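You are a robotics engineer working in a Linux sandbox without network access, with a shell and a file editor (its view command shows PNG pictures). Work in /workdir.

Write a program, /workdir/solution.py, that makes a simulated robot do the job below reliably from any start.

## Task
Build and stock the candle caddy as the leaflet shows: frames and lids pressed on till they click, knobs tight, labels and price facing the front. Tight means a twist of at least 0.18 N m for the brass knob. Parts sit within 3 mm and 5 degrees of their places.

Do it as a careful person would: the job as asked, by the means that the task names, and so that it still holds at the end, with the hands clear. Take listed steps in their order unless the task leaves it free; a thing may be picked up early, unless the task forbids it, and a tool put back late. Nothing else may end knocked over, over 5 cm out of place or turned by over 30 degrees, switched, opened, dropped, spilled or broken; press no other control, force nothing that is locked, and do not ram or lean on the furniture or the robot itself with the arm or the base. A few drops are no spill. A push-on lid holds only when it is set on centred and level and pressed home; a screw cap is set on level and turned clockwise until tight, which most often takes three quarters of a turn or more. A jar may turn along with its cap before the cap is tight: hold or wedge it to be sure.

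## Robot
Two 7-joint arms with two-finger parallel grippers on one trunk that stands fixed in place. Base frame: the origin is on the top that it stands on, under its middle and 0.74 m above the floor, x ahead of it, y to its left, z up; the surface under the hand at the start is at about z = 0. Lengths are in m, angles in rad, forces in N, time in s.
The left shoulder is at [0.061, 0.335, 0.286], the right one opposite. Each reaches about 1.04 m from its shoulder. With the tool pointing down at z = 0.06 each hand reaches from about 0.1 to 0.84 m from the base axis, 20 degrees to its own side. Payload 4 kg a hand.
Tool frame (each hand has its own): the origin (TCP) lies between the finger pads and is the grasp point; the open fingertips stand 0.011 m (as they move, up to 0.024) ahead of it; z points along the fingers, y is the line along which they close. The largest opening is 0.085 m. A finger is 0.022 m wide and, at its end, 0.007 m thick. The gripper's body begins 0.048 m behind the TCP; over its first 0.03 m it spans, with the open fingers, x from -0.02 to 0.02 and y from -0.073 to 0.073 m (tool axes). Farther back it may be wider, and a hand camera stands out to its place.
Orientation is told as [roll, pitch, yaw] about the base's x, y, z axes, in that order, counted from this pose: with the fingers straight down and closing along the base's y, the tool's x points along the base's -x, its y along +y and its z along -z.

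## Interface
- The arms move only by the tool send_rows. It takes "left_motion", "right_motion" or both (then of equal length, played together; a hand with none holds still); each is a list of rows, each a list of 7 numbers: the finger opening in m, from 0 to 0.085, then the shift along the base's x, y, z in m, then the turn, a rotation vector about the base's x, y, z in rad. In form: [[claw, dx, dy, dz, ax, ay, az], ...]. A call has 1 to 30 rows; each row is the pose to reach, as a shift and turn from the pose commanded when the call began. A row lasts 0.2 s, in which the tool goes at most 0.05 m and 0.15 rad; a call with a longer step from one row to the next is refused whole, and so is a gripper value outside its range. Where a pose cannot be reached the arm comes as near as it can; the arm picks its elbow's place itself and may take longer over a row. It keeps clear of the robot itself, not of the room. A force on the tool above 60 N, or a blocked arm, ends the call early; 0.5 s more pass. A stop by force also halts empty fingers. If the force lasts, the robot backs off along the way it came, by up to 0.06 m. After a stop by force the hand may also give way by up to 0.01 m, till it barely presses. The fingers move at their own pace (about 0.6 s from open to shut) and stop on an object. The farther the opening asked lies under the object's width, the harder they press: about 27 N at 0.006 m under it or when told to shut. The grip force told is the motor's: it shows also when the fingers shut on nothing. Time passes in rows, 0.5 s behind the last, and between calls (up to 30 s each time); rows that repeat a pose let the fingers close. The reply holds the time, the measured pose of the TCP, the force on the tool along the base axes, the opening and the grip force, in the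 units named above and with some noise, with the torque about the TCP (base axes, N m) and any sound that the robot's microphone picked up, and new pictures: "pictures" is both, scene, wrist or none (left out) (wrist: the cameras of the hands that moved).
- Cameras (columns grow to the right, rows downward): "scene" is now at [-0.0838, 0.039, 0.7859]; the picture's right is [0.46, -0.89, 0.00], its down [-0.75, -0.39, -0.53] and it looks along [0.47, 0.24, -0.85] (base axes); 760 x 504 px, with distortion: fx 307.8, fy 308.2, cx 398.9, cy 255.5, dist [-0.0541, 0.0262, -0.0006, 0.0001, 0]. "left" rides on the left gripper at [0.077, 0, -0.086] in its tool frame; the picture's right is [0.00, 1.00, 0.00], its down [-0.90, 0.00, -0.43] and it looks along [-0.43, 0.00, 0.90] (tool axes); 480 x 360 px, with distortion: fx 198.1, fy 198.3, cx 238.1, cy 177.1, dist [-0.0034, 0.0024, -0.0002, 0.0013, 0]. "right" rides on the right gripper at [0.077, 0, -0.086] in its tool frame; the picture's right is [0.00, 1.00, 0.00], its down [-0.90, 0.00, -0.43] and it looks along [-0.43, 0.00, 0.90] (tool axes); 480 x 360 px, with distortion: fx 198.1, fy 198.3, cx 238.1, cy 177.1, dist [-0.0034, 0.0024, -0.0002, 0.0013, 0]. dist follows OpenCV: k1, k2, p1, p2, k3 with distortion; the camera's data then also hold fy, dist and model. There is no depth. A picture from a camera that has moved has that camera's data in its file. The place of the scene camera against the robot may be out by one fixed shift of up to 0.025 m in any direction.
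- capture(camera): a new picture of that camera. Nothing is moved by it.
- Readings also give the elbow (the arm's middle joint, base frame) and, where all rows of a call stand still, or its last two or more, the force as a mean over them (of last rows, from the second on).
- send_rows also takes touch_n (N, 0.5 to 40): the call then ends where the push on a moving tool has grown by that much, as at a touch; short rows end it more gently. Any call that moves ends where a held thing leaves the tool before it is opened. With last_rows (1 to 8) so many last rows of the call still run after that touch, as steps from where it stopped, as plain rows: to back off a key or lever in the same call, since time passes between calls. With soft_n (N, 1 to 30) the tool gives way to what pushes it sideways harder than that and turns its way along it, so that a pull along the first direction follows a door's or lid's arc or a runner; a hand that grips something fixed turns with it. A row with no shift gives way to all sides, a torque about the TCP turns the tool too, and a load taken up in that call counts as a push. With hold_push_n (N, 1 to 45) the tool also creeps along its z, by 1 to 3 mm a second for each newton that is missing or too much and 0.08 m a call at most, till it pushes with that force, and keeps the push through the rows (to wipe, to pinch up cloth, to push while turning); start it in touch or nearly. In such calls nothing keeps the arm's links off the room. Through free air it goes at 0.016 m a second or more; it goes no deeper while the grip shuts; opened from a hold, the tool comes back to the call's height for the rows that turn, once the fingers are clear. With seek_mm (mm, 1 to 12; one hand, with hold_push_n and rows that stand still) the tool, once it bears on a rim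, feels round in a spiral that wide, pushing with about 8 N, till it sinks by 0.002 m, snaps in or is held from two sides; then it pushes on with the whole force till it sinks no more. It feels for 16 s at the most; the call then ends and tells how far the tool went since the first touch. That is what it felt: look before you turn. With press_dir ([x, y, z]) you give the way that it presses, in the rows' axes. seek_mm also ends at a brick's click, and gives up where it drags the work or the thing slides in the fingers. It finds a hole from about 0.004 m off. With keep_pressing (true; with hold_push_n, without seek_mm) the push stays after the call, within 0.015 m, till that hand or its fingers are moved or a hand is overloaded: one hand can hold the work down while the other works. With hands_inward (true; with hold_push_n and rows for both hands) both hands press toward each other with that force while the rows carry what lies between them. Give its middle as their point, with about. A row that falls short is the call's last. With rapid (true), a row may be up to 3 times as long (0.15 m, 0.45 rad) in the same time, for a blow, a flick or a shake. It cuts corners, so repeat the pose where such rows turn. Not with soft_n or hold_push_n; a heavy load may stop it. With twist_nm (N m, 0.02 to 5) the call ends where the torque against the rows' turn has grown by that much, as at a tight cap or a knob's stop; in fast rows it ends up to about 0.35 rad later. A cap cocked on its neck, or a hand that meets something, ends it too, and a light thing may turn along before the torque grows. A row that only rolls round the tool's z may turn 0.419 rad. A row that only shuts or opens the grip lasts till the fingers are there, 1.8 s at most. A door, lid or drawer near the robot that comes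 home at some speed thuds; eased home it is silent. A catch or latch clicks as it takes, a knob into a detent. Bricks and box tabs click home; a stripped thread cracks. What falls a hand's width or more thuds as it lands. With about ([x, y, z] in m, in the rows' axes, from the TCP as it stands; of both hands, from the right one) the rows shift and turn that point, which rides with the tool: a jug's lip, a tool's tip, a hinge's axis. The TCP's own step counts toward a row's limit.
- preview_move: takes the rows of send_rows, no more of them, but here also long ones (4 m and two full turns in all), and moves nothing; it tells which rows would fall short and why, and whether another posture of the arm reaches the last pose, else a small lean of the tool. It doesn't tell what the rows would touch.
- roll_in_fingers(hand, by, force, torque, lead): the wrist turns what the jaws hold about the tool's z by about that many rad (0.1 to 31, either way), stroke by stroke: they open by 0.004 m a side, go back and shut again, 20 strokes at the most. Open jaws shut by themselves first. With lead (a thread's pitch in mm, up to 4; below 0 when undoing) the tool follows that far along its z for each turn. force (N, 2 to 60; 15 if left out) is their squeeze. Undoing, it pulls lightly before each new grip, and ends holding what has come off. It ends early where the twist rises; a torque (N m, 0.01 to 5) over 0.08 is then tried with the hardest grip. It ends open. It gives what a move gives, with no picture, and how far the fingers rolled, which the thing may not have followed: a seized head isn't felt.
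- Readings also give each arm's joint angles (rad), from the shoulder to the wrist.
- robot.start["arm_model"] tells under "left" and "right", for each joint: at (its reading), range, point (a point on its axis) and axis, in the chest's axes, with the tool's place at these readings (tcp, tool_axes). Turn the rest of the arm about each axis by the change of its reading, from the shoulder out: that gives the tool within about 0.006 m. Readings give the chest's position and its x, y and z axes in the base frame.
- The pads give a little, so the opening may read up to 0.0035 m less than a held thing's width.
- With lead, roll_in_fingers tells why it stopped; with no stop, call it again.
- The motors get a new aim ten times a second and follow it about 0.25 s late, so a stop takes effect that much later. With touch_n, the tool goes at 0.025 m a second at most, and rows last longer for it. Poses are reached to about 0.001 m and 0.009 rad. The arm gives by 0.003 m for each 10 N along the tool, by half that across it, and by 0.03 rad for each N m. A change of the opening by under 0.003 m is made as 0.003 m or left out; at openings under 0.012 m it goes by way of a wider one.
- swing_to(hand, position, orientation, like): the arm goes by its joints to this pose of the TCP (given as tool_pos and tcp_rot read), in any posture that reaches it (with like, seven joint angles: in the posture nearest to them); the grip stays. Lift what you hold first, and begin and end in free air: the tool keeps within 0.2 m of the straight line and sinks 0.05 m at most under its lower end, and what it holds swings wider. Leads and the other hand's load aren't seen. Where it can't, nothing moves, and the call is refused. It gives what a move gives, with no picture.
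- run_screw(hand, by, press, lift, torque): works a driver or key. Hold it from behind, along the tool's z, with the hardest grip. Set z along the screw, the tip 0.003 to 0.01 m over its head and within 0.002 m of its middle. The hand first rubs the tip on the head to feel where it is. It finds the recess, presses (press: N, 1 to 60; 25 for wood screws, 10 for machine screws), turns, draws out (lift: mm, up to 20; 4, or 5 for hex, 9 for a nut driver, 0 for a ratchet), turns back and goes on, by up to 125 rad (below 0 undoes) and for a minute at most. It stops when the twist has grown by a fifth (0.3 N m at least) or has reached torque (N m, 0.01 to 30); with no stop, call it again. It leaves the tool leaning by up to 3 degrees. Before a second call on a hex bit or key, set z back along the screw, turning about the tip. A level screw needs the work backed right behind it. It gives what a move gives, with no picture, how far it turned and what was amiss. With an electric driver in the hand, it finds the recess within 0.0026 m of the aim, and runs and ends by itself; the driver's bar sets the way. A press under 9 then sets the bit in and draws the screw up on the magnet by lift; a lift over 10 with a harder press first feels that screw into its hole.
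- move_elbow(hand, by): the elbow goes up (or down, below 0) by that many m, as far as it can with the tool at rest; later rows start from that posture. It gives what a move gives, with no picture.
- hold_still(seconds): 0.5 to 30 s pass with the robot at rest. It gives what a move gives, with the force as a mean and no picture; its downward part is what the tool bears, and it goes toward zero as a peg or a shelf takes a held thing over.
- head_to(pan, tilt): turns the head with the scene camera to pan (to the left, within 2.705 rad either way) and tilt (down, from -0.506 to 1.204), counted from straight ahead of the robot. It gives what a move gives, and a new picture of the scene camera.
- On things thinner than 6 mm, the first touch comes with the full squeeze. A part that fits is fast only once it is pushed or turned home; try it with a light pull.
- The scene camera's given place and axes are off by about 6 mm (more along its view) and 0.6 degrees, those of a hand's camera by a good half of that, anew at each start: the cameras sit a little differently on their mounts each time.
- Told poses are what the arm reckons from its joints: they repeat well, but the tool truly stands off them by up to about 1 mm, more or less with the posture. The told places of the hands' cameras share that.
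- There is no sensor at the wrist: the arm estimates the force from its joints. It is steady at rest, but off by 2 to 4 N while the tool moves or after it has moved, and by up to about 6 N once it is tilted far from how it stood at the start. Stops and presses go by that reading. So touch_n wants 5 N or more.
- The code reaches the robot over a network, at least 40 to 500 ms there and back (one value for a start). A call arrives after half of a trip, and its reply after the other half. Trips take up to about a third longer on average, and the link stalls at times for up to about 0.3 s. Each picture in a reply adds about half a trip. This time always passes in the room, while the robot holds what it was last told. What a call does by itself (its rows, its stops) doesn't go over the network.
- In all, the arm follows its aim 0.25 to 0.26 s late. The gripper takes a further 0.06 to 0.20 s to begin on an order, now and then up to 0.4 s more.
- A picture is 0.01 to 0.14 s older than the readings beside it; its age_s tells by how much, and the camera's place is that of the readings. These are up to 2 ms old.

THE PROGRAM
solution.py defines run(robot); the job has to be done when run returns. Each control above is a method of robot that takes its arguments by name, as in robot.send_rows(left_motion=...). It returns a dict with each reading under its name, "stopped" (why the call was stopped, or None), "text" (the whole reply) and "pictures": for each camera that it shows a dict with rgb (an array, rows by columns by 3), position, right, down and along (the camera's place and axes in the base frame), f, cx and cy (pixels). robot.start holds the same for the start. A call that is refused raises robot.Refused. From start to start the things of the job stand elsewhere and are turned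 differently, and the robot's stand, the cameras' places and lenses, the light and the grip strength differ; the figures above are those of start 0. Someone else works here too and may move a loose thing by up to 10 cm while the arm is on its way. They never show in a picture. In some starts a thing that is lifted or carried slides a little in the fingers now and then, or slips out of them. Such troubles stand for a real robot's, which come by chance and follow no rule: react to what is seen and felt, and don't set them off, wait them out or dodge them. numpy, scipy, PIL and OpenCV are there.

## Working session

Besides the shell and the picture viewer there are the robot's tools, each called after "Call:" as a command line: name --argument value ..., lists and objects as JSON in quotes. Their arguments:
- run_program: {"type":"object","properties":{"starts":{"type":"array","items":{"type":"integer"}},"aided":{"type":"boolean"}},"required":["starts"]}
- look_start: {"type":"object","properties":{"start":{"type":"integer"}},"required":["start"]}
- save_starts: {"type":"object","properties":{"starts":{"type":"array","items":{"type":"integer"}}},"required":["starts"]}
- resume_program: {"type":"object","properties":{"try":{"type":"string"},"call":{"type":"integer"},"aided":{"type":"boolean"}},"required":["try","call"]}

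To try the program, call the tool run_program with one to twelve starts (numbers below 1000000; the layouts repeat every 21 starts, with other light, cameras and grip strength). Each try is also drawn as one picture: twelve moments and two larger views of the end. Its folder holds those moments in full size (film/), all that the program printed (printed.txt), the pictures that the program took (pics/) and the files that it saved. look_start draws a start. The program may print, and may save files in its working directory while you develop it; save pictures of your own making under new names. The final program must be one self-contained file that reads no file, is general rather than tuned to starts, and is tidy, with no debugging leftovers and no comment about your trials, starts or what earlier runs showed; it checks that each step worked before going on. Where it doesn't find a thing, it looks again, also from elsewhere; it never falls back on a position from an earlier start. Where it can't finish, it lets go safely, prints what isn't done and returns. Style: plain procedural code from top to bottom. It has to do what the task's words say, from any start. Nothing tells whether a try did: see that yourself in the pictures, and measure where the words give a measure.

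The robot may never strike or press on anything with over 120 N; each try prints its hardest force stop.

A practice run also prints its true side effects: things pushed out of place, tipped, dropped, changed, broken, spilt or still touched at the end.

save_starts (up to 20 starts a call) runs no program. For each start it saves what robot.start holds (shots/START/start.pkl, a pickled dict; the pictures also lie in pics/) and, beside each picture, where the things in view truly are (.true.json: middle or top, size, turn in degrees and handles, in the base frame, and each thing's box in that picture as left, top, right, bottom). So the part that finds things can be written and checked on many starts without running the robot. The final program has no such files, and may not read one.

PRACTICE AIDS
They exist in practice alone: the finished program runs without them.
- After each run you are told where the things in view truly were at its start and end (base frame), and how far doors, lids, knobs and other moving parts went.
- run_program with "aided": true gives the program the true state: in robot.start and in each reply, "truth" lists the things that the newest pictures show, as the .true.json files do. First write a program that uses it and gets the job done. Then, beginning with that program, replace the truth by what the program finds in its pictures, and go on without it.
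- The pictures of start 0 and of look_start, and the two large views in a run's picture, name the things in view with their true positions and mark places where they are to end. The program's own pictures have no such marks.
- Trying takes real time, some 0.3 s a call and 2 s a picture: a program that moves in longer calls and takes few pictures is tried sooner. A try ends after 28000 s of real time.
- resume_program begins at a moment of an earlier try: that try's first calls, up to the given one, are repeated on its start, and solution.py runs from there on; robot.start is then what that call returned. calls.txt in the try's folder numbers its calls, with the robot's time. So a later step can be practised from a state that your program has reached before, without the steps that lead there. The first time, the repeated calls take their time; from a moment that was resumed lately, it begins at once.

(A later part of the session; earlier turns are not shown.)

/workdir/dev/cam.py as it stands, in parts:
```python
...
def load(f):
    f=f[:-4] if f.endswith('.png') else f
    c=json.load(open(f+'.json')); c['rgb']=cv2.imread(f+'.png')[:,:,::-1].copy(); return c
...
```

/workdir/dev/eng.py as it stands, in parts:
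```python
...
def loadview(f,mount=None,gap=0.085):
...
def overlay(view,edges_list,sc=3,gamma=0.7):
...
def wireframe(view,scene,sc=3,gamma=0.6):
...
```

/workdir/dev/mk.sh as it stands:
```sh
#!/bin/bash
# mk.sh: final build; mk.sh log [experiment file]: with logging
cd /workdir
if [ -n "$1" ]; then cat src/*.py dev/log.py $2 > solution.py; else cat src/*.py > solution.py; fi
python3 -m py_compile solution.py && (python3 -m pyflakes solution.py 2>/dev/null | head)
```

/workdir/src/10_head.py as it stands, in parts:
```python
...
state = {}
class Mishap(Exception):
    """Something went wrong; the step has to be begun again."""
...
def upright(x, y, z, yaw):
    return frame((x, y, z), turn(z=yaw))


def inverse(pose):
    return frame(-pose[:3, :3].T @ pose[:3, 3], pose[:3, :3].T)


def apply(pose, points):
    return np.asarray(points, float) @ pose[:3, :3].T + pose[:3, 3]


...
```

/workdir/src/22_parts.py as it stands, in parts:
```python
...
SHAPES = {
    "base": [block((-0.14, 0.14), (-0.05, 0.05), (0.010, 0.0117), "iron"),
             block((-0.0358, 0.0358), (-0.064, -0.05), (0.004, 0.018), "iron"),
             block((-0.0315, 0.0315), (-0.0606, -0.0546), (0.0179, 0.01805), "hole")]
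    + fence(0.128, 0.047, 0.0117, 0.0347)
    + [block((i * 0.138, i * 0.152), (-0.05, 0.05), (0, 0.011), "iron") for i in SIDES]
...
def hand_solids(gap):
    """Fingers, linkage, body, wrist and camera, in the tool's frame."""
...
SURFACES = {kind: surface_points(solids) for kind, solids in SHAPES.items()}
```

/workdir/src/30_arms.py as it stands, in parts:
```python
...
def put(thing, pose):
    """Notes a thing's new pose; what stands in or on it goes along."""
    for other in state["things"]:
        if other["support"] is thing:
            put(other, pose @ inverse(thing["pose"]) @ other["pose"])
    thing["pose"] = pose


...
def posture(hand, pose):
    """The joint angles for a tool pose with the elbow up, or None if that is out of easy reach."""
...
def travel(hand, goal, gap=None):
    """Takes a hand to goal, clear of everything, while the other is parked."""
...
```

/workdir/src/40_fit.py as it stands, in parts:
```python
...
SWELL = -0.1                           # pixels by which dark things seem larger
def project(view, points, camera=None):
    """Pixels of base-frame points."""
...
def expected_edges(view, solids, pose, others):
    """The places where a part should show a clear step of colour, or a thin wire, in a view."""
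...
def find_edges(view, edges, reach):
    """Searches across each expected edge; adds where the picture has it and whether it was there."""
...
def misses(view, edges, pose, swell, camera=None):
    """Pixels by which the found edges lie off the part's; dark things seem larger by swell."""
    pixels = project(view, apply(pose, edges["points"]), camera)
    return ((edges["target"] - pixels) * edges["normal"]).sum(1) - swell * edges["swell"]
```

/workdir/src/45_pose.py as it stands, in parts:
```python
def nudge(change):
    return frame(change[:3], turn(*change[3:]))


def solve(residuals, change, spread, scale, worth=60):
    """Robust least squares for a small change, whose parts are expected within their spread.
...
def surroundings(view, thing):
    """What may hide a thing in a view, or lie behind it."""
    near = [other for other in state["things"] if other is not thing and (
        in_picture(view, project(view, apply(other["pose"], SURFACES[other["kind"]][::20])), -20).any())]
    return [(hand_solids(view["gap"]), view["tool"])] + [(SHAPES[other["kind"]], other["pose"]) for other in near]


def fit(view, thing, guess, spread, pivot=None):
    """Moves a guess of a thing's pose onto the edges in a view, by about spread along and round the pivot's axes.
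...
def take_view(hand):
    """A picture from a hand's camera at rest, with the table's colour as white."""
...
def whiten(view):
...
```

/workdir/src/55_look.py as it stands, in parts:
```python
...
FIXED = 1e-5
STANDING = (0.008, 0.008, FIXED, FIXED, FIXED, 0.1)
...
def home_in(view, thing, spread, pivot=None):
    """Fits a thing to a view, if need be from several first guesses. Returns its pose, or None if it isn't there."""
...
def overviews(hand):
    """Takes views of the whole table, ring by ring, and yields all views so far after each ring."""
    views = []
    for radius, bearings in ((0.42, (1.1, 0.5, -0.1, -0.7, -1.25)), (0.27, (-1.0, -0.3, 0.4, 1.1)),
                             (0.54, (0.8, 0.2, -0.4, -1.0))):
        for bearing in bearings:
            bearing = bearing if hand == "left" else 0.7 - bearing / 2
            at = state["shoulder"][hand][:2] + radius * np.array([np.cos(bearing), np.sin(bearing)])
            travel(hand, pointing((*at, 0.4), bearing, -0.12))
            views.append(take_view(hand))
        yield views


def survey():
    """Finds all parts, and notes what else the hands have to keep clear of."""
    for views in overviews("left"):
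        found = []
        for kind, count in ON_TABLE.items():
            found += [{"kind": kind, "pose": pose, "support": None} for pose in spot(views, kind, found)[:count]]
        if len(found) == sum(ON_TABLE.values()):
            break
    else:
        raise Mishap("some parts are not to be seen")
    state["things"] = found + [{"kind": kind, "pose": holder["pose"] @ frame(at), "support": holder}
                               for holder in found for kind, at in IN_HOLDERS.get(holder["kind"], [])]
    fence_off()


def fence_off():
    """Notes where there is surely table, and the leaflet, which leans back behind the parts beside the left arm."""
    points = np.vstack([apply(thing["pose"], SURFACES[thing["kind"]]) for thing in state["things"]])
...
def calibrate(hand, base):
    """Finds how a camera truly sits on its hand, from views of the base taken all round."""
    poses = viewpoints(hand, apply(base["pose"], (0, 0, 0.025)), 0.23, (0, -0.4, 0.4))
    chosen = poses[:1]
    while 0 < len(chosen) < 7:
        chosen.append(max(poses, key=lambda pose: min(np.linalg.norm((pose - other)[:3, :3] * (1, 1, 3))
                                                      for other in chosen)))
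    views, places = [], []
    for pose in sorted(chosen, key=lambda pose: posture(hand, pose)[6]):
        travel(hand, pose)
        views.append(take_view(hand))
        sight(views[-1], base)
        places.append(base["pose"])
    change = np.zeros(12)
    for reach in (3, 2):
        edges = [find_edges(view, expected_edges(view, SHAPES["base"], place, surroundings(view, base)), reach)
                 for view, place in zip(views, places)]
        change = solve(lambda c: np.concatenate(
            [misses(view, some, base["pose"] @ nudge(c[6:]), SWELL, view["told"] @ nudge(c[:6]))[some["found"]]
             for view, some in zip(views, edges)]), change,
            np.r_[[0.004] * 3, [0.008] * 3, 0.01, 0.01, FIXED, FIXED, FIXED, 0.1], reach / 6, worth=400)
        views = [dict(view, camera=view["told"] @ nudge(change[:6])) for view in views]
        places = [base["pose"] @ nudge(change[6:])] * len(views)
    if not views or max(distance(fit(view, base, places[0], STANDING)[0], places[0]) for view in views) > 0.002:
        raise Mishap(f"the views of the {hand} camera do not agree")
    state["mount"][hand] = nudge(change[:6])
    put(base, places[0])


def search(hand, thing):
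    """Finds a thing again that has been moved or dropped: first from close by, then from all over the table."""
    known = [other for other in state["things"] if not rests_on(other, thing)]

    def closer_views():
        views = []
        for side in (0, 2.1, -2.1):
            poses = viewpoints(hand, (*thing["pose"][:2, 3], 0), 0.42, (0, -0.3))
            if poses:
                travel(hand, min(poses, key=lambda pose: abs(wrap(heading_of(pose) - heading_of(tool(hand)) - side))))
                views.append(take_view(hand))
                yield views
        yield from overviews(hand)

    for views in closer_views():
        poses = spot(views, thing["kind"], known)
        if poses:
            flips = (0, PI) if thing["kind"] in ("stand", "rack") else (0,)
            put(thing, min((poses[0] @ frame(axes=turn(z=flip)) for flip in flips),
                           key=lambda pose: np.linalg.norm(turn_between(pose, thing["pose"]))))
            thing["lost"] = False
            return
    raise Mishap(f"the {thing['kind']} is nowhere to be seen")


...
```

```bash
cd /workdir; cat > dev/lg.sh <<'E'
#!/bin/bash
# lg.sh run start [from to]
f=/workdir/runs/$(printf %03d $((10#$1)))_start$2/log.txt
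if [ -n "$3" ]; then awk -v a=$3 -v b=$4 '/^  #/{n=substr($1,2)+0} n>=a&&n<=b' $f; else cat $f; fi | sed -E 's/\[ +/[/g; s/ +\]/]/g; s/([0-9])\.([] ])/\1\2/g; s/  +/ /g' | cut -c1-${W:-190}
E
chmod +x dev/lg.sh; dev/lg.sh 20 0 | sed -n '8,9p;28,50p'
```

```text
 #14 t30 l 7 p[382.1 59.8 401.1] F[0 -0 0] gap85.2 q3 -0.74 q7 -0.15
 #17 t35 l swing_to p[193 -68 400.4] F[-0 -0 -0] gap85.2 q3 -0.05 q7 -0.01
 frame [273.4 -136.5 6] [0 0 81.6]
 frame [286.6 -47.5 6] [0 0 81.6]
 sign [548 680 6] [0 0 114.6]
 #21 t45 l swing_to p[255 633.3 660.4] F[-0 -0 -2] gap85.2 q3 0.05 q7 -0.01
 #22 t53 r swing_to p[273.4 31.7 379.9] F[0 0 -0] gap85.2 q3 -0.04 q7 -2.61
 #23 t56 r 11 p[356.7 171.9 143.9] F[-0 -0 0] gap85.2 q3 -0.11 q7 -2.24
 fit@25 base NONE q0.49 n121 x17 moved [-9.2 -9.9 -0] [0 -0 6] at [365.4 214.5 -0] ERR -1.6 -11.9 -0.0 yaw 1.1 tilt 0
!!! MISHAP ('the base is not where it was',) call 25 sight < calibrate < persist < run
 - search
 #26 t61 r 10 p[288.4 57.4 380.7] F[-2 0 -1] gap85.2 q3 -0.03 q7 -2.35
 #27 t68 r swing_to p[419.9 -329.4 659.6] F[1 -0 -2] gap85.2 q3 0.00 q7 0.00
 #28 t73 l swing_to p[382.1 286.5 380.5] F[-0 0 -0] gap85.2 q3 -0.04 q7 -1.31
 #29 t74 l 3 p[381.8 286.2 308.4] F[-1 -1 -1] gap85.2 q3 -0.05 q7 -1.31
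 #32 t77 l 2 p[381.4 286.8 379.9] F[-1 0 -1] gap85.2 q3 -0.04 q7 -1.31
 #33 t81 l swing_to p[254.9 633.2 660.1] F[1 0 -3] gap85.2 q3 0.03 q7 -0.00
 #34 t89 r swing_to p[274.9 30.9 380] F[0 -0 1] gap85.2 q3 -0.01 q7 -2.60
 #35 t92 r 10 p[356 168.2 143.7] F[-0 0 -2] gap85.2 q3 -0.09 q7 -2.22
 fit@37 base NONE q0.51 n123 x17 moved [-4.9 -11.5 0] [-0 0 -12] at [367.2 214.7 0] ERR 0.2 -11.8 0.0 yaw 0.0 tilt 0
!!! MISHAP ('the base is not where it was',) call 37 sight < calibrate < persist < run
 - search
 #38 t97 r 10 p[289 56.2 380] F[-0 0 -1] gap85.2 q3 -0.00 q7 -2.35
 #39 t105 r swing_to p[419.8 -329.8 660.1] F[-0 -1 -0] gap85.2 q3 0.06 q7 -0.01
 #40 t109 l swing_to p[382.2 282.1 380.3] F[-1 -0 0] gap85.2 q3 -0.11 q7 -1.32
```

```bash
cd /workdir; cat >> dev/eng.py <<'E'

def rundir(run,s): return f'/workdir/runs/{int(run):03d}_start{s}'
_cache={}
def runlog(run,s):
    if (run,s) not in _cache: _cache[run,s]=pickle.load(open(rundir(run,s)+'/views.pkl','rb'))
    return _cache[run,s]
def runview(run,s,call):
    """the view taken at a call; sets state['things'] as they were believed then"""
    V,H=runlog(run,s); r=[v for v in V if v['call']==call][0]
    v=loadview(f"{rundir(run,s)}/pics/{call:03d}_{r['hand']}.png")
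    v=whiten(dict(v,rgb=v['raw'],camera=r['camera'],tool=r['tool'],gap=r['gap'],truth=r['truth'],load=r['load'],call=call))
    state['things']=[dict(kind=k,pose=P,support=None) for k,P in r['things']]
    return v
def runfits(run,s,call): return [h for h in runlog(run,s)[1] if h['call']==call]
def fitpic(v,thing,pose,sc=3,box=None):
    e=expected_edges(v,SHAPES[thing['kind']],pose,surroundings(v,thing)); e=e and find_edges(v,e,2)
    im=overlay(v,[e],sc)
    if box:
        px=project(v,apply(pose,SURFACES[thing['kind']]).mean(0)); x,y=(px*sc).astype(int); im=cv2.copyMakeBorder(im,box*3,box*3,box*3,box*3,0); x=int(np.clip(x,0,480*sc));y=int(np.clip(y,0,360*sc)); im=im[y+box*3-box//2:y+box*3+box//2,x+box*3-box//2:x+box*3+box//2]
    return im
E
cat > tmp/t.py <<'E'
exec(open('dev/eng.py').read())
v=runview(20,0,25); b=state['things'][0]
T=upright(0.3665,0.2263,0,1.498)
print(fit(v,b,T,STANDING)[1:],fit(v,b,T,STANDING)[0][:3,3],v['lens'],v['dist'], inverse(v['tool'])@v['told'])
cv2.imwrite('tmp/a.png',wireframe(v,[(SHAPES['base'],T),(hand_solids(v['gap']),v['tool'])],2))
E
python3 tmp/t.py
```

```text
Traceback (most recent call last):
  File "/workdir/tmp/t.py", line 2, in <module>
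    v=runview(20,0,25); b=state['things'][0]
  File "<string>", line 122, in runview
  File "<string>", line 10, in loadview
FileNotFoundError: [Errno 2] No such file or directory: '/workdir/runs/020_start0/pics/025_right.json'
```

View /workdir/tmp/a.png

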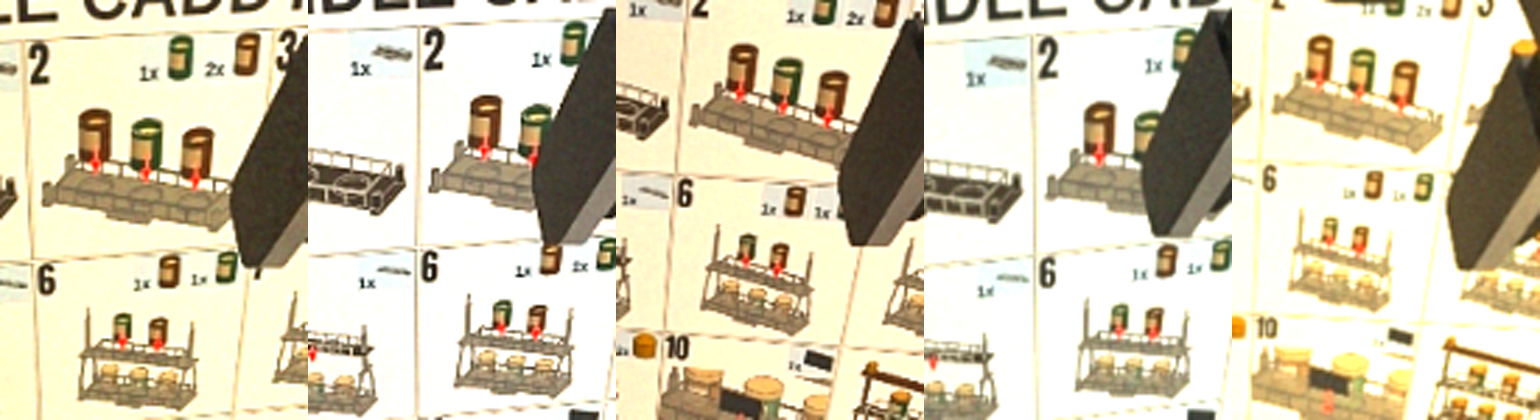

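```bash
cd /workdir; ls runs/020_start0/pics | grep png | tr '\n' ' '; sed -n 1,32p runs/020_start0/calls.txt | tr '\n' ';'
```

```text
000_left.png 000_right.png 000_scene.png 009_left.png 013_left.png 016_left.png 020_left.png 025_left.png 032_right.png 041_left.png 049_right.png 058_left.png 066_right.png 074_left.png 082_right.png 089_left.png 097_right.png 104_left.png 112_right.png 119_left.png 126_right.png 133_left.png 140_right.png 1 1.4 s send_rows;2 8.6 s swing_to;3 10.0 s send_rows;4 18.5 s swing_to;5 19.4 s send_rows;6 20.5 s hold_still;7 20.5 s capture;8 23.3 s send_rows;9 24.4 s hold_still;10 24.4 s capture;11 26.4 s send_rows;12 27.4 s hold_still;13 27.5 s capture;14 30.2 s send_rows;15 31.3 s hold_still;16 31.3 s capture;17 34.9 s swing_to;18 35.7 s send_rows;19 36.7 s hold_still;20 36.8 s capture;21 44.7 s swing_to;22 52.9 s swing_to;23 55.7 s send_rows;24 56.8 s hold_still;25 56.8 s capture;26 60.8 s send_rows;27 68.3 s swing_to;28 72.8 s swing_to;29 74.1 s send_rows;30 75.2 s hold_still;31 75.2 s capture;32 76.7 s send_rows;
```

```bash
cd /workdir; python3 - <<'E'
s=open('dev/eng.py').read()
s=s.replace('''v=loadview(f"{rundir(run,s)}/pics/{call:03d}_{r['hand']}.png")''','''F=sorted((f for f in glob.glob(rundir(run,s)+'/pics/*.png') if not os.path.basename(f).startswith('000')),key=lambda f:int(os.path.basename(f).split('_')[0]))
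    v=loadview(F[[x is r for x in V].index(True)])''')
open('dev/eng.py','w').write(s)
E
python3 tmp/t.py
```

```text
(np.float64(0.44308943089430897), np.int64(109)) [ 0.3656  0.2229 -0.    ] [[198.1   0.  238.1]
 [  0.  198.3 177.1]
 [  0.    0.    1. ]] [-0.0034  0.0024 -0.0002  0.0013  0.    ] [[ 0.0025 -0.903  -0.4296  0.0776]
 [ 1.      0.0016  0.0025  0.0003]
 [-0.0016 -0.4296  0.903  -0.086 ]
 [ 0.      0.      0.      1.    ]]
```

View /workdir/tmp/a.png

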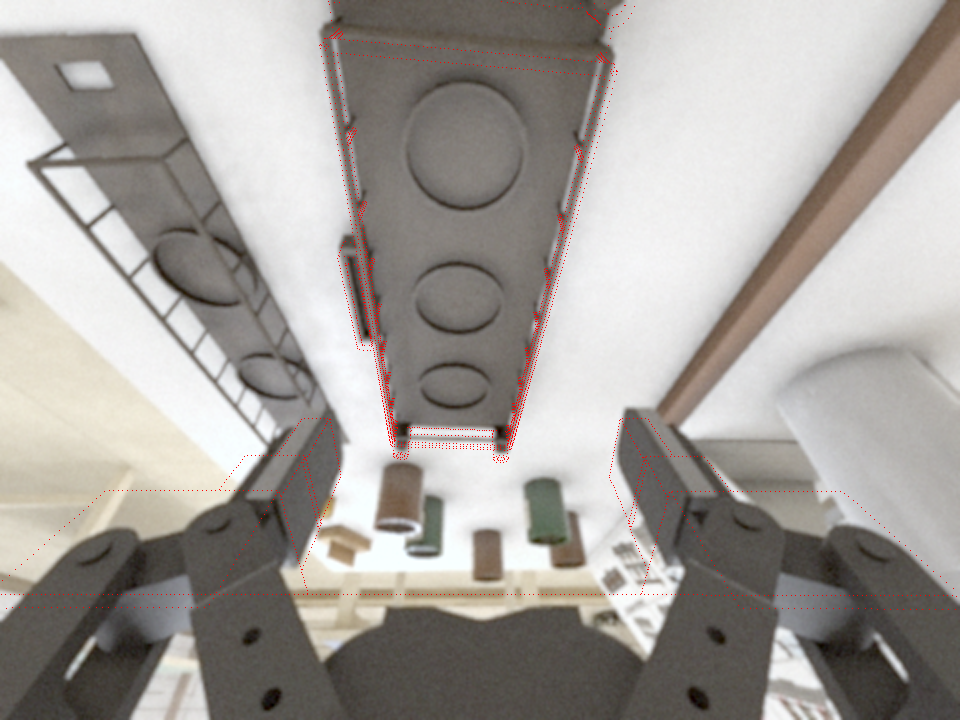

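```bash
cd /workdir; python3 - <<'E'
p='/workdir/src/55_look.py'; s=open(p).read()
a=s.index('    views, places = [], []'); b=s.index('def search')
s=s[:a]+'''    views = []
    for pose in sorted(chosen, key=lambda pose: posture(hand, pose)[6]):
        travel(hand, pose)
        views.append(take_view(hand))
    places = [home_in(view, base, (0.008, 0.008, 0.004, 0.01, 0.01, 0.1)) for view in views]
    change, agreement = np.zeros(12), [0]
    for reach in (2, 5, 3, 2) if sum(place is not None for place in places) >= 3 else ():
        edges = [(view, find_edges(view, expected_edges(view, SHAPES["base"], place, surroundings(view, base)), reach))
                 for view, place in zip(views, places) if place is not None]

        def misfits(c):
            return [misses(view, some, base["pose"] @ nudge(c[6:]), SWELL, view["told"] @ nudge(c[:6]))[some["found"]]
                    for view, some in edges]

        for scale in (4, 1):
            change = solve(lambda c: np.concatenate(misfits(c)), change,
                           np.r_[[0.004] * 3, [0.008] * 3, 0.01, 0.01, FIXED, FIXED, FIXED, 0.1], scale * reach / 6, 400)
        agreement = [np.mean(np.abs(misfit) < 0.8) for misfit in misfits(change)]
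        views = [dict(view, camera=view["told"] @ nudge(change[:6])) for view in views]
        places = [base["pose"] @ nudge(change[6:])] * len(views)
    if min(agreement) < 0.6:
        base["lost"] = True
        raise Mishap(f"the {hand} camera's views of the base do not agree")
    state["mount"][hand] = nudge(change[:6])
    put(base, places[0])


'''+s[b:]
open(p,'w').write(s)
E
dev/mk.sh log
```

```text
(no output)
```

Call:
run_program --starts '[0]' --aided true

```text
start 0: the program ran to its end; ended at 771 s after 517 calls; force stops 0; side effects: none; picture: runs/021_start0/film.png
truly, at the start (base frame, m): caddy base middle [0.374, 0.226, 0.018], turned 86.0 degrees; upper tier middle [0.513, 0.259, 0.014], turned 91.0 degrees; wooden handle bar middle [0.18, 0.222, 0.008], turned -94.0 degrees; small brown candle middle [0.438, 0.478, 0.031], turned 98.0 degrees; small green candle middle [0.421, 0.565, 0.031], turned 43.0 degrees; small brown candle middle [0.344, 0.687, 0.031], turned 103.0 degrees; small green candle middle [0.281, 0.519, 0.031], turned 104.0 degrees; small brown candle middle [0.243, 0.618, 0.031], turned 174.0 degrees; chalk price sign middle [0.553, 0.686, 0.023], turned 111.0 degrees; end frame middle [0.278, -0.141, 0.131], turned 82.0 degrees; brass knob middle [0.571, 0.471, 0.012], turned 115.0 degrees; end frame middle [0.29, -0.052, 0.131], turned 82.0 degrees; brass knob middle [0.544, 0.552, 0.012], turned 101.0 degrees; small candle lid middle [0.564, 0.027, 0.009], turned 107.0 degrees; small candle lid middle [0.528, -0.05, 0.009], turned 111.0 degrees; small candle lid middle [0.563, -0.187, 0.009], turned 86.0 degrees
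truly, at the end (base frame, m): caddy base middle [0.371, 0.2, 0.018], turned 86.0 degrees; upper tier middle [0.513, 0.259, 0.014], turned 91.0 degrees; wooden handle bar middle [0.18, 0.222, 0.008], turned -94.0 degrees; small brown candle middle [0.358, 0.117, 0.043], turned 85.0 degrees; small green candle middle [0.421, 0.565, 0.031], turned 43.0 degrees; small brown candle middle [0.344, 0.687, 0.031], turned 103.0 degrees; small green candle middle [0.365, 0.199, 0.043], turned 87.0 degrees; small brown candle middle [0.371, 0.284, 0.043], turned 86.0 degrees; chalk price sign middle [0.553, 0.686, 0.023], turned 111.0 degrees; end frame middle [0.278, -0.141, 0.131], turned 82.0 degrees; brass knob middle [0.571, 0.471, 0.012], turned 115.0 degrees; end frame middle [0.354, -0.005, 0.035], turned -94.0 degrees; brass knob middle [0.544, 0.552, 0.012], turned 101.0 degrees; small candle lid middle [0.365, 0.199, 0.077], turned 105.0 degrees; small candle lid middle [0.371, 0.284, 0.077], turned 129.0 degrees; small candle lid middle [0.563, -0.187, 0.009], turned 86.0 degrees
Trying again: the left hand fell short
Trying again: the left hand fell short
Trying again: the left hand fell short
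Trying again: the base is not where it was
Trying again: the base is nowhere to be seen
Trying again: the base is nowhere to be seen
Trying again: the left hand fell short
Trying again: the left hand fell short
Trying again: the left hand fell short
Stopped: the left hand fell short. Not done: left frame, right frame, upper tier, left upper candle, right upper candle, left upper lid, right upper lid, handle bar, left knob, right knob, price sign.
While letting go: the frame has shifted in the fingers
```

```bash
cd /workdir; tail -1 runs/021_start0/log.txt; dev/lg.sh 21 0 20 140 | grep -v "^ plan" | tail -n +22 | cut -c1-150
```

```text
END calls 517 t771 real 612 cpu 41
 #48 t114 l swing_to p[386.7 180.2 379.7] F[-1 0 -0] gap85.2 q3 -0.04 q7 -2.40
 #49 t117 l 10 p[385.8 180.1 145.5] F[1 0 -1] gap85.2 q3 -0.03 q7 -2.71
 #52 t120 l 8 p[346.9 273.5 144.7] F[-1 -1 1] gap85.2 q3 -0.55 q7 -1.34
 #55 t126 l 18 p[368.1 225.1 155.4] F[-0 0 -0] gap85.2 q3 -0.79 q7 -0.72
 #58 t129 l 6 p[368.4 225.5 380.2] F[-1 0 -0] gap85.2 q3 -0.90 q7 -0.38
 #59 t132 l swing_to p[405 188.7 379.8] F[-2 -1 -0] gap85.2 q3 -0.02 q7 0.40
 #60 t134 l 10 p[404 187.8 144.1] F[0 -0 0] gap85.2 q3 -0.04 q7 0.22
 #63 t138 l 10 p[346.9 176.2 144.6] F[1 1 -2] gap85.2 q3 -0.28 q7 0.69
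 #66 t142 l 9 p[366.8 273.7 145.6] F[-2 0 0] gap85.2 q3 -0.42 q7 2.04
 #69 t146 l 10 p[411.3 243.1 145.4] F[-0 -0 -1] gap85.2 q3 -0.56 q7 2.45
 fit@51 base q1.00 n284 x1 moved [-3.4 -0.7 0.2] [-1 3 -4] at [367.7 221.6 0.2] ERR 0.7 -4.9 0.2 yaw -0.4 tilt 0
 fit@54 base q0.96 n380 x1 moved [-1.5 -0.7 3.5] [-5 3 -3] at [367.8 223.5 3.5] ERR 0.8 -3.0 3.5 yaw -0.3 tilt 0
 fit@57 base q0.96 n571 x1 moved [1.2 5.1 1.6] [7 5 -4] at [362.3 226.7 1.6] ERR -4.7 0.2 1.5 yaw -0.4 tilt 0
 fit@62 base q0.97 n556 x1 moved [2.8 2.9 3.1] [9 2 -1] at [364.6 228.1 3.1] ERR -2.4 1.6 3.1 yaw -0.2 tilt 0
 fit@65 base q0.85 n399 x1 moved [1 -0.3 3.7] [2 -8 -2] at [367.5 226 3.7] ERR 0.5 -0.5 3.7 yaw -0.2 tilt 0
 fit@68 base q0.99 n321 x1 moved [5.2 0.4 0.3] [1 -3 -5] at [367.2 230.3 0.2] ERR 0.2 3.7 0.2 yaw -0.4 tilt 0
 fit@71 base q0.99 n287 x1 moved [2.6 -3.7 0.5] [-5 -5 -4] at [371.1 227.4 0.5] ERR 4.1 0.9 0.6 yaw -0.4 tilt 0
 mount left [0.2 -3.6 0.2] [0.2 0.1 -0.6] base [366.6 226.2 -0] [-0 0 86.2] ERR -0.4 -0.3 -0.0 yaw 0.2 tilt 0
== install brown candle call 71 t147 real 101 cpu 13
 - find_front
 #72 t153 l 13 p[431.2 458.2 145.7] F[-0 1 -1] gap85.2 q3 -0.07 q7 1.51
 fit@74 brown candle q0.98 n62 x1 moved [4.8 2.1 0] [-0 -0 48] at [436.8 478.1 0] ERR -1.2 0.1 0.0 yaw -95.2 tilt 0
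 front@74 False turned 70.0 off camera -73 ERR -1.2 0.1 0.0 yaw -25.2 tilt 0
 #75 t157 l 10 p[446.9 468.5 145.4] F[-1 -1 -0] gap85.2 q3 0.21 q7 0.68
 fit@77 brown candle q0.97 n76 x1 moved [0 0.4 0] [-0 -0 -21] at [436.5 478.2 0] ERR -1.5 0.2 0.0 yaw -26.4 tilt 0
 front@77 True turned 28.0 off camera -32 ERR -1.5 0.2 0.0 yaw 1.6 tilt 0
 - fetch
 #78 t160 l 6 p[435.3 477.8 111.8] F[-1 -0 -0] gap63.2 q3 0.28 q7 0.39
 fit@80 brown candle q0.88 n69 x1 moved [-0.1 0.2 0] [-0 -0 39] at [436.3 478 0] ERR -1.7 0.0 0.0 yaw 3.8 tilt 0
 fit@80 green candle q0.91 n61 x5 moved [2.7 5.3 -0] [0 -0 -11] at [418.7 565.3 -0] ERR -2.3 0.3 -0.0 yaw -43.6 tilt 0
 #81 t165 l 4 {'touch_n': 6} p[435 476.7 52.1] F[-1 1 -0] gap63.2 q3 0.23 q7 0.41
 #82 t166 l 1 p[436 479.1 51.7] F[-1 0 -1] gap63.2 q3 0.23 q7 0.42
 #83 t167 l 1 p[436.3 478 51.5] F[-1 0 -1] gap63.2 q3 0.23 q7 0.41
 #84 t168 l 1 p[436.4 478.1 51.4] F[-1 0 -1] gap46.8 q3 0.23 q7 0.42
 fit@86 brown candle q0.81 n50 x1 moved [-0.1 0.5 0] [0 -0 -0] at [435.8 477.8 0] ERR -2.2 -0.2 0.0 yaw 3.8 tilt 0
 #87 t170 l 3 p[435.8 477.7 111.9] F[-1 0 -2] gap46.8 q3 0.27 q7 0.36
 - set_down
 #88 t173 l 12 p[361.4 142 103.9] F[-1 0 -2] gap46.8 q3 0.13 q7 -0.39
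 fit@90 brown candle HELD q0.79 n34 x1 moved [-0.1 0.3 -0.5] [0 -7 -0] at [361.3 142.3 52.3] ERR -1.7 0.3 0.3 yaw 3.3 tilt 0
 front@90 True turned -3.4 off camera 4 ERR -1.7 0.3 0.3 yaw -0.1 tilt 0
 fit@90 base q0.95 n453 x1 moved [0.5 1.1 -0] [0 0 1] at [365.6 226.8 -0] ERR -1.4 0.3 -0.0 yaw 0.3 tilt 0
 #91 t176 l 3 {'touch_n': 6} p[360.2 143.1 74.6] F[-0 -1 -2] gap46.8 q3 0.14 q7 -0.43
 #92 t177 l 1 p[360.7 142.2 74.4] F[-0 -1 -2] gap46.8 q3 0.14 q7 -0.43
 #93 t178 l 1 {'touch_n': 6} p[360.8 142.9 63.6] F[-0 1 -1] gap46.8 q3 0.13 q7 -0.42 STOP stopped in row 1 (left hand): the force on the tool changed 
 - let_go
 #94 t179 l 1 p[360.7 142.8 63.5] F[-0 0 -1] gap63.2 q3 0.13 q7 -0.42
 #95 t181 l 4 p[360.6 142.9 123.4] F[-1 0 -1] gap63.2 q3 0.16 q7 -0.46
 fit@97 brown candle q0.84 n42 x1 moved [0.7 -1 0] [-0 -0 -0] at [361.1 142.6 11.7] ERR -0.9 0.6 -0.3 yaw 0.3 tilt 0
 front@97 True turned -0.1 off camera 4 ERR -0.9 0.6 -0.3 yaw 0.2 tilt 0
== install green candle call 97 t182 real 128 cpu 16
 - find_front
 #98 t187 l 15 p[275.1 497.9 144.5] F[-0 -1 -0] gap63.2 q3 -0.01 q7 1.74
 fit@100 green candle q1.00 n74 x1 moved [4.1 3.3 0] [-0 -0 67] at [280.1 519.3 0] ERR -0.9 0.3 0.0 yaw -100.2 tilt 0
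 front@100 False turned 72.0 off camera -76 ERR -0.9 0.3 0.0 yaw -28.2 tilt 0
 #101 t190 l 10 p[292.2 509.2 145.1] F[-1 0 -1] gap63.2 q3 0.17 q7 0.82
 fit@103 green candle q0.92 n72 x1 moved [0.1 0.3 0] [-0 -0 -65] at [279.8 519.4 0] ERR -1.2 0.4 0.0 yaw -31.9 tilt 0
 front@103 True turned 33.3 off camera -38 ERR -1.2 0.4 0.0 yaw 1.4 tilt 0
 - fetch
 #104 t194 l 7 p[279.8 519.4 111.3] F[-1 -0 -0] gap63.2 q3 0.26 q7 0.60
 fit@106 green candle q0.99 n78 x1 moved [-0.3 -0 0] [-0 0 72] at [279.9 519.2 0] ERR -1.1 0.2 0.0 yaw 5.5 tilt 0
 fit@106 brown candle q0.95 n62 x5 moved [4.7 6.5 -0] [0 -0 1] at [240.7 618.5 -0] ERR -2.3 0.5 -0.0 yaw -174.0 tilt 0
 #107 t199 l 4 {'touch_n': 6} p[279.4 518.6 51.7] F[-1 -0 -0] gap63.2 q3 0.18 q7 0.64
 #108 t200 l 1 p[280.4 519 51.9] F[-1 -0 -0] gap63.2 q3 0.18 q7 0.64
 #109 t200 l 1 p[280.4 519 51.9] F[-1 -0 -0] gap63.2 q3 0.18 q7 0.64
 #110 t201 l 1 p[279.3 519.1 51.2] F[-1 0 -0] gap63.2 q3 0.17 q7 0.64
 #111 t202 l 1 p[280.4 519.6 51.3] F[-1 0 -0] gap63.2 q3 0.17 q7 0.64
 #112 t203 l 1 p[280.4 519.6 51.3] F[-1 0 -0] gap46.8 q3 0.17 q7 0.64
 fit@114 green candle q0.90 n56 x1 moved [-0 0.5 0] [0 -0 0] at [279.4 518.9 0] ERR -1.6 -1.1 0.0 yaw 5.5 tilt 0
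 #115 t206 l 3 p[279.5 519.4 112] F[0 -0 -2] gap46.8 q3 0.27 q7 0.54
 - set_down
 #116 t208 l 11 p[367 226.5 103.1] F[-1 -0 -1] gap46.8 q3 -0.00 q7 -0.25
 fit@118 green candle HELD q0.85 n35 x1 moved [0.1 -0.2 -0.4] [2 -11 0] at [365.5 226.2 52] ERR -1.5 0.2 -0.0 yaw 5.5 tilt 0
 front@118 True turned -5.4 off camera 5 ERR -1.5 0.2 -0.0 yaw 0.1 tilt 0
 fit@118 base q0.84 n471 x1 moved [-0.2 -0.9 -0] [-0 0 -2] at [366.5 226.5 -0] ERR -0.6 0.0 -0.0 yaw 0.2 tilt 0
 #119 t212 l 3 {'touch_n': 6} p[367.3 226.2 74.8] F[-1 -0 -1] gap46.8 q3 0.02 q7 -0.32
 #120 t212 l 1 p[367.2 226.3 75] F[-1 0 -1] gap46.8 q3 0.02 q7 -0.32
 #121 t213 l 1 p[366.7 227.1 74.5] F[-1 -0 -1] gap46.8 q3 0.02 q7 -0.32
 #122 t214 l 1 p[366.7 227.1 74.4] F[-1 0 -0] gap46.8 q3 0.02 q7 -0.32
 #123 t215 l 1 p[366.9 226.1 74.4] F[-0 -0 -1] gap46.8 q3 0.02 q7 -0.32
 #124 t216 l 1 {'touch_n': 6} p[367.5 226.2 63.1] F[-0 0 1] gap46.8 q3 0.02 q7 -0.32 STOP stopped in row 1 (left hand): the force on the tool changed 
 - let_go
 #125 t217 l 1 p[367.5 226.2 63] F[-0 -0 0] gap63.2 q3 0.02 q7 -0.32
 #126 t218 l 4 p[367.3 226.5 123.3] F[-1 -1 -1] gap63.2 q3 0.03 q7 -0.33
 fit@128 green candle q0.85 n40 x1 moved [-0.1 -1.2 0] [-0 -0 -0] at [367.6 226.3 11.7] ERR -1.4 0.3 -0.3 yaw 0.2 tilt 0
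 front@128 True turned -0.2 off camera 5 ERR -1.4 0.3 -0.3 yaw -0.0 tilt 0
== install brown candle call 128 t219 real 161 cpu 19
 - find_front
 #129 t225 l 15 p[241 600.7 144.7] F[0 1 -1] gap63.2 q3 -0.26 q7 2.09
 fit@131 brown candle q1.00 n76 x1 moved [1.7 -0.6 0] [-0 -0 69] at [242.4 618 -0] ERR -0.6 -0.0 -0.0 yaw -170.0 tilt 0
 front@131 False turned 70.0 off camera -74 ERR -0.6 -0.0 -0.0 yaw -100.0 tilt 0
 #132 t229 l 10 p[257.1 611.2 144.8] F[0 -0 -1] gap63.2 q3 0.00 q7 1.00
 fit@134 brown candle q0.99 n74 x1 moved [0 0.4 0] [-0 0 -44] at [242 618.1 -0] ERR -1.0 0.1 -0.0 yaw -102.6 tilt 0
 front@134 False turned 66.0 off camera -70 ERR -1.0 0.1 -0.0 yaw -36.6 tilt 0
 #135 t233 l 10 p[253.4 630.6 145.6] F[-0 -1 -1] gap63.2 q3 0.24 q7 0.27
 fit@137 brown candle q0.95 n74 x1 moved [-0.3 0.6 0] [-0 -0 -31] at [241.8 617.5 -0] ERR -1.2 -0.5 -0.0 yaw -38.3 tilt 0
 front@137 False turned 4.0 off camera -4 ERR -1.2 -0.5 -0.0 yaw -34.3 tilt 0
 #138 t235 l 4 p[248.2 634 144.6] F[0 -0 0] gap63.2 q3 0.32 q7 0.04
 fit@140 brown candle q0.95 n73 x1 moved [-0.1 -0 -0] [-0 -0 -30] at [241.9 617.4 -0] ERR -1.1 -0.6 -0.0 yaw -36.1 tilt 0
 front@140 False turned 10.0 off camera 10 ERR -1.1 -0.6 -0.0 yaw -26.1 tilt 0
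```

```bash
cd /workdir; grep mount runs/021_start0/log.txt; dev/lg.sh 21 0 140 300 | grep -v "^ plan" | grep -v "^ #.* l 1 p" | cut -c1-140 | awk '/install lid/{n++} n!=2' | head -90
```

```text
  mount right [-0.7  5.4 -1.4] [ 0.1 -0.1  0.3] base [367.2 225.1  -0. ] [-0.   0.  85.9] ERR 0.2 -1.4 -0.0 yaw -0.1 tilt 0
  mount left [ 0.2 -3.6  0.2] [ 0.2  0.1 -0.6] base [366.6 226.2  -0. ] [-0.   0.  86.2] ERR -0.4 -0.3 -0.0 yaw 0.2 tilt 0
 #141 t238 l 4 p[241.4 635.2 145.2] F[-1 -0 1] gap63.2 q3 0.40 q7 -0.20
 fit@143 brown candle q0.97 n74 x1 moved [-0.4 -0.3 0] [-0 -0 -54] at [242.4 617.4 -0] ERR -0.6 -0.6 -0.0 yaw -29.2 tilt 0
 front@143 True turned 30.1 off camera 5 ERR -0.6 -0.6 -0.0 yaw 0.9 tilt 0
 - fetch
 #144 t241 l 3 p[243 617.2 111.8] F[-1 0 -1] gap63.2 q3 0.39 q7 -0.22
 fit@146 brown candle q1.00 n78 x1 moved [0.4 0.2 0] [-0 0 0] at [242 617.3 -0] ERR -1.0 -0.7 -0.0 yaw 0.9 tilt 0
 #147 t245 l 4 {'touch_n': 6} p[242.9 617.2 51.7] F[-1 0 -0] gap63.2 q3 0.29 q7 -0.12
 fit@152 brown candle q0.89 n55 x1 moved [0.1 -0 0] [0 0 -0] at [241.9 617.3 -0] ERR -1.1 -0.7 -0.0 yaw 0.9 tilt 0
 #153 t250 l 4 p[243 617.8 111.9] F[-0 0 -2] gap46.8 q3 0.39 q7 -0.21
 - set_down
 #154 t254 l 15 p[373 310.4 103.3] F[-1 0 -3] gap46.8 q3 -0.09 q7 -0.05
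 fit@156 brown candle HELD q0.78 n40 x1 moved [0 0.3 0.1] [1 -1 -0] at [373.2 310.6 51.5] ERR -0.8 0.6 0.5 yaw 3.6 tilt 0
 front@156 True turned -2.8 off camera 3 ERR -0.8 0.6 0.5 yaw 0.8 tilt 0
 fit@156 base q0.94 n361 x1 moved [-0.3 -0.4 0] [0 0 -1] at [366.8 226.1 -0] ERR -0.2 -0.4 -0.0 yaw 0.1 tilt 0
 #157 t257 l 3 {'touch_n': 6} p[373.4 310.7 75.8] F[-1 -0 -3] gap46.8 q3 -0.06 q7 -0.10
 #162 t262 l 1 {'touch_n': 6} p[372.9 311.2 64.5] F[-1 1 0] gap46.8 q3 -0.06 q7 -0.10 STOP stopped in row 1 (left hand): the force on the to
 - let_go
 #164 t264 l 4 p[372.5 310.8 124.2] F[-1 -1 -1] gap63.2 q3 -0.08 q7 -0.08
 fit@166 brown candle q0.90 n47 x1 moved [-0.4 0.2 0] [-0 -0 -0] at [372.4 310.5 11.7] ERR -1.6 0.5 -0.3 yaw 0.1 tilt 0
 front@166 True turned 0.0 off camera 3 ERR -1.6 0.5 -0.3 yaw 0.1 tilt 0
== install lid call 166 t265 real 198 cpu 22
 - fetch
 #167 t270 l 12 p[395.3 -20.3 94.5] F[-1 0 -1] gap63.2 q3 -0.17 q7 -0.53
 fit@169 lid q1.00 n74 x1 moved [6.2 -0.6 -0] [0 0 70] at [402.2 -20.6 -0] ERR -125.8 29.4 -0.0 yaw 0.0 tilt 0
 fit@169 lid q1.00 n74 x1 moved [3.5 -3.5 -0] [0 0 69] at [439.5 -111.5 -0] ERR -88.5 -61.5 -0.0 yaw 0.0 tilt 0
 #170 t275 l 5 {'touch_n': 6} p[401.8 -20.4 24.8] F[-0 -0 1] gap63.2 q3 -0.13 q7 -0.59
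 fit@174 lid q1.00 n71 x1 moved [-0.2 -0.3 0] [0 0 0] at [402 -21 0] ERR -126.0 29.0 0.0 yaw 0.0 tilt 0
 #175 t279 l 4 p[401.5 -20.9 95.5] F[-0 0 -1] gap47.2 q3 -0.15 q7 -0.58
 - set_down
 #176 t282 l 8 p[361.5 142.6 128.6] F[-0 -1 -1] gap47.2 q3 -0.09 q7 -0.54
 fit@178 lid HELD q0.99 n70 x1 moved [0 0.1 -0.6] [-2 -20 -0] at [361.5 141.8 103.9] ERR -202.5 114.8 103.9 yaw 0.0 tilt 0
 fit@178 brown candle q0.86 n19 x1 moved [-0.9 0.8 -0] [0 0 0] at [361 142.3 11.7] ERR -1.0 0.3 -0.3 yaw 0.0 tilt 0
 #179 t284 l 3 {'touch_n': 6} p[359.6 142.5 102.5] F[-0 0 -0] gap47.2 q3 -0.07 q7 -0.57
 #184 t289 l 1 {'touch_n': 6} p[360.1 142 94.6] F[-0 -0 2] gap47.2 q3 -0.07 q7 -0.57 STOP stopped in row 1 (left hand): the force on the too
 - let_go
 #186 t291 l 4 p[360.2 142.2 164.6] F[-0 0 -2] gap64.4 q3 -0.09 q7 -0.55
 fit@188 lid q1.00 n44 x1 moved [-0.8 -0.1 0] [0 0 -0] at [360.3 142 68.2] ERR -203.7 115.0 68.2 yaw 0.0 tilt 0
 - press_lid
 #190 t296 l 4 {'touch_n': 6} p[359.2 142.2 113.6] F[-1 0 0] gap0.0 q3 -0.08 q7 -0.56
 #191 t299 l 10 {'hold_push_n': 24} p[360.5 141.7 108.7] F[-4 2 24] gap0.0 q3 -0.08 q7 -0.56 HEARD snap
 #192 t300 l 3 p[359.5 142.9 148.9] F[-1 0 -1] gap0.0 q3 -0.09 q7 -0.55
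== install lid call 242 t364 real 281 cpu 26
 - fetch
 #243 t368 l 11 p[528 -49.1 95] F[-0 -0 -0] gap65.2 q3 -0.13 q7 -0.36
 fit@245 lid q1.00 n73 x1 moved [-0.3 0.7 -0] [-0 -0 30] at [527.8 -49.3 -0] ERR -0.2 0.7 -0.0 yaw 0.0 tilt 0
 fit@245 lid q1.00 n27 x1 moved [-0.6 -0.9 0] [-0 0 0] at [438.9 -112.5 0] ERR -89.1 -62.5 0.0 yaw 0.0 tilt 0
 #246 t373 l 5 {'touch_n': 6} p[527.5 -49.2 24.7] F[-2 0 -1] gap65.2 q3 -0.11 q7 -0.39
 fit@249 lid q0.66 n48 x5 moved [-1.1 1.1 -0] [0 0 0] at [526.6 -48.3 -0] ERR -1.4 1.7 1.0 yaw 0.0 tilt 2
 #250 t377 l 4 p[527.2 -48.6 94.4] F[0 -1 -1] gap48.0 q3 -0.12 q7 -0.38
 - set_down
 #251 t381 l 15 p[373 310.3 128.3] F[-0 -0 -1] gap48.0 q3 -0.04 q7 -0.02
 fit@253 lid HELD q0.99 n70 x1 moved [0.2 0.2 0.1] [15 -43 -0] at [371.6 310.7 103.2] ERR -1.4 0.7 1.2 yaw 0.0 tilt 3
 fit@253 brown candle q0.91 n20 x1 moved [0.1 -0.4 0] [-0 -0 0] at [372.1 310.3 11.7] ERR -1.9 0.3 -0.3 yaw 0.2 tilt 0
 #254 t384 l 3 {'touch_n': 6} p[371.9 311.1 103.5] F[-0 -0 -1] gap48.0 q3 -0.04 q7 0.01
 #256 t386 l 1 {'touch_n': 6} p[372.8 310.1 94.6] F[-0 -0 1] gap48.0 q3 -0.04 q7 0.01 STOP stopped in row 1 (left hand): the force on the to
 - let_go
 #258 t388 l 4 p[372.6 310.8 163.9] F[-2 0 -1] gap64.4 q3 -0.05 q7 0.02
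 fit@260 lid q1.00 n41 x1 moved [0.2 -0.5 0] [0 0 -0] at [372.5 309.9 68.2] ERR -1.5 -0.1 -1.8 yaw 0.0 tilt 0
 - press_lid
 #262 t394 l 4 {'touch_n': 6} p[371.1 310.1 113.9] F[-1 0 -1] gap0.0 q3 -0.05 q7 0.02
 #263 t396 l 10 {'hold_push_n': 24} p[372 310.3 108.8] F[-3 0 24] gap0.0 q3 -0.05 q7 0.02 HEARD snap
 #264 t398 l 3 p[371.1 310.3 149.7] F[1 0 -1] gap0.0 q3 -0.05 q7 0.02
== install frame call 264 t398 real 306 cpu 27
 - fetch
 #265 t402 l 20 p[285.9 -47.5 300.4] F[-0 -1 1] gap32.0 q3 -0.56 q7 0.50
 fit@267 frame q0.96 n179 x1 moved [-3.9 -3.9 -0] [-0 0 23] at [289.8 -51.9 6] ERR -0.2 0.1 -0.0 yaw 1.0 tilt 0
 fit@267 rack q0.88 n84 x2 moved [-6.1 -4.8 -0] [0 0 22] at [283.9 -98.7 -0] 
 #268 t408 l 6 {'touch_n': 6} p[292.5 -58.4 215] F[-1 1 -1] gap32.0 q3 -0.52 q7 0.41
 fit@271 frame q0.78 n166 x1 moved [6.1 2.1 0] [-0 0 -9] at [291.3 -52.1 6] ERR -0.7 0.9 -0.0 yaw 0.7 tilt 1
 #272 t412 l 5 p[292.9 -57.7 300.5] F[-0 1 -2] gap16.0 q3 -0.54 q7 0.46
 - set_down
 #273 t414 l 5 p[357.7 75.9 270.9] F[-0 0 -2] gap16.0 q3 -0.49 q7 0.79
 fit@275 frame HELD q0.97 n96 x1 moved [0.1 -0.2 -0.7] [-5 2 6] at [356.7 81.1 62.3] ERR -1.3 0.1 0.3 yaw 0.7 tilt 0
 fit@275 base q0.98 n52 x1 moved [0.3 0.3 0] [-0 -0 0] at [366.2 226.5 -0] ERR -0.9 0.1 -0.0 yaw 0.2 tilt 0
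 #276 t417 l 3 {'touch_n': 6} p[356.1 75.7 248.1] F[-0 1 -2] gap16.0 q3 -0.48 q7 0.75
 #277 t419 l 2 {'touch_n': 6} p[356.2 75.6 221.9] F[-1 1 -1] gap16.0 q3 -0.47 q7 0.73 STOP stopped in row 2 (left hand): the force on the to
 #278 t421 l 10 {'hold_push_n': 24} p[356.6 74.1 217.5] F[-5 3 21] gap16.0 q3 -0.47 q7 0.73 HEARD snap
 - let_go
 #280 t424 l 5 p[355.9 76 292] F[-0 -0 -2] gap32.4 q3 -0.49 q7 0.78
!!! MISHAP ('the left hand fell short',) call 280 follow < glide < rise < let_go < install < persist < run
 - fetch
 #281 t426 l 2 p[357.5 81.7 306.5] F[-1 -0 -2] gap32.4 q3 -0.49 q7 0.83
 fit@283 frame q0.98 n51 x1 moved [-0.1 0.3 -0] [-0 0 -0] at [356.3 81.7 12] ERR -0.7 0.7 -0.0 yaw 0.2 tilt 0
 #284 t431 l 6 {'touch_n': 6} p[357 81.4 221] F[0 -0 -1] gap32.4 q3 -0.47 q7 0.78
 fit@291 frame q0.96 n52 x1 moved [1.2 0.1 0] [0 0 3] at [356.3 82.9 12] ERR 0.3 1.9 -0.0 yaw 0.4 tilt 0
 #292 t438 l 5 p[355.6 82.2 306.7] F[-2 -1 -2] gap16.0 q3 -0.49 q7 0.83 HEARD pop
 - set_down
 #293 t438 l 2 p[356.7 80.1 271.1] F[-0 -1 -0] gap16.0 q3 -0.49 q7 0.81
 fit@295 frame HELD q0.99 n101 x1 moved [1.1 1.1 0.2] [-5 5 3] at [355.4 80.2 61.4] ERR -0.6 0.2 -0.6 yaw 0.2 tilt 0
 fit@295 base q1.00 n59 x1 moved [-0.7 1.2 -0] [0 -0 -3] at [365 225.9 -0] ERR -2.1 0.4 -0.0 yaw 1.0 tilt 0
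```

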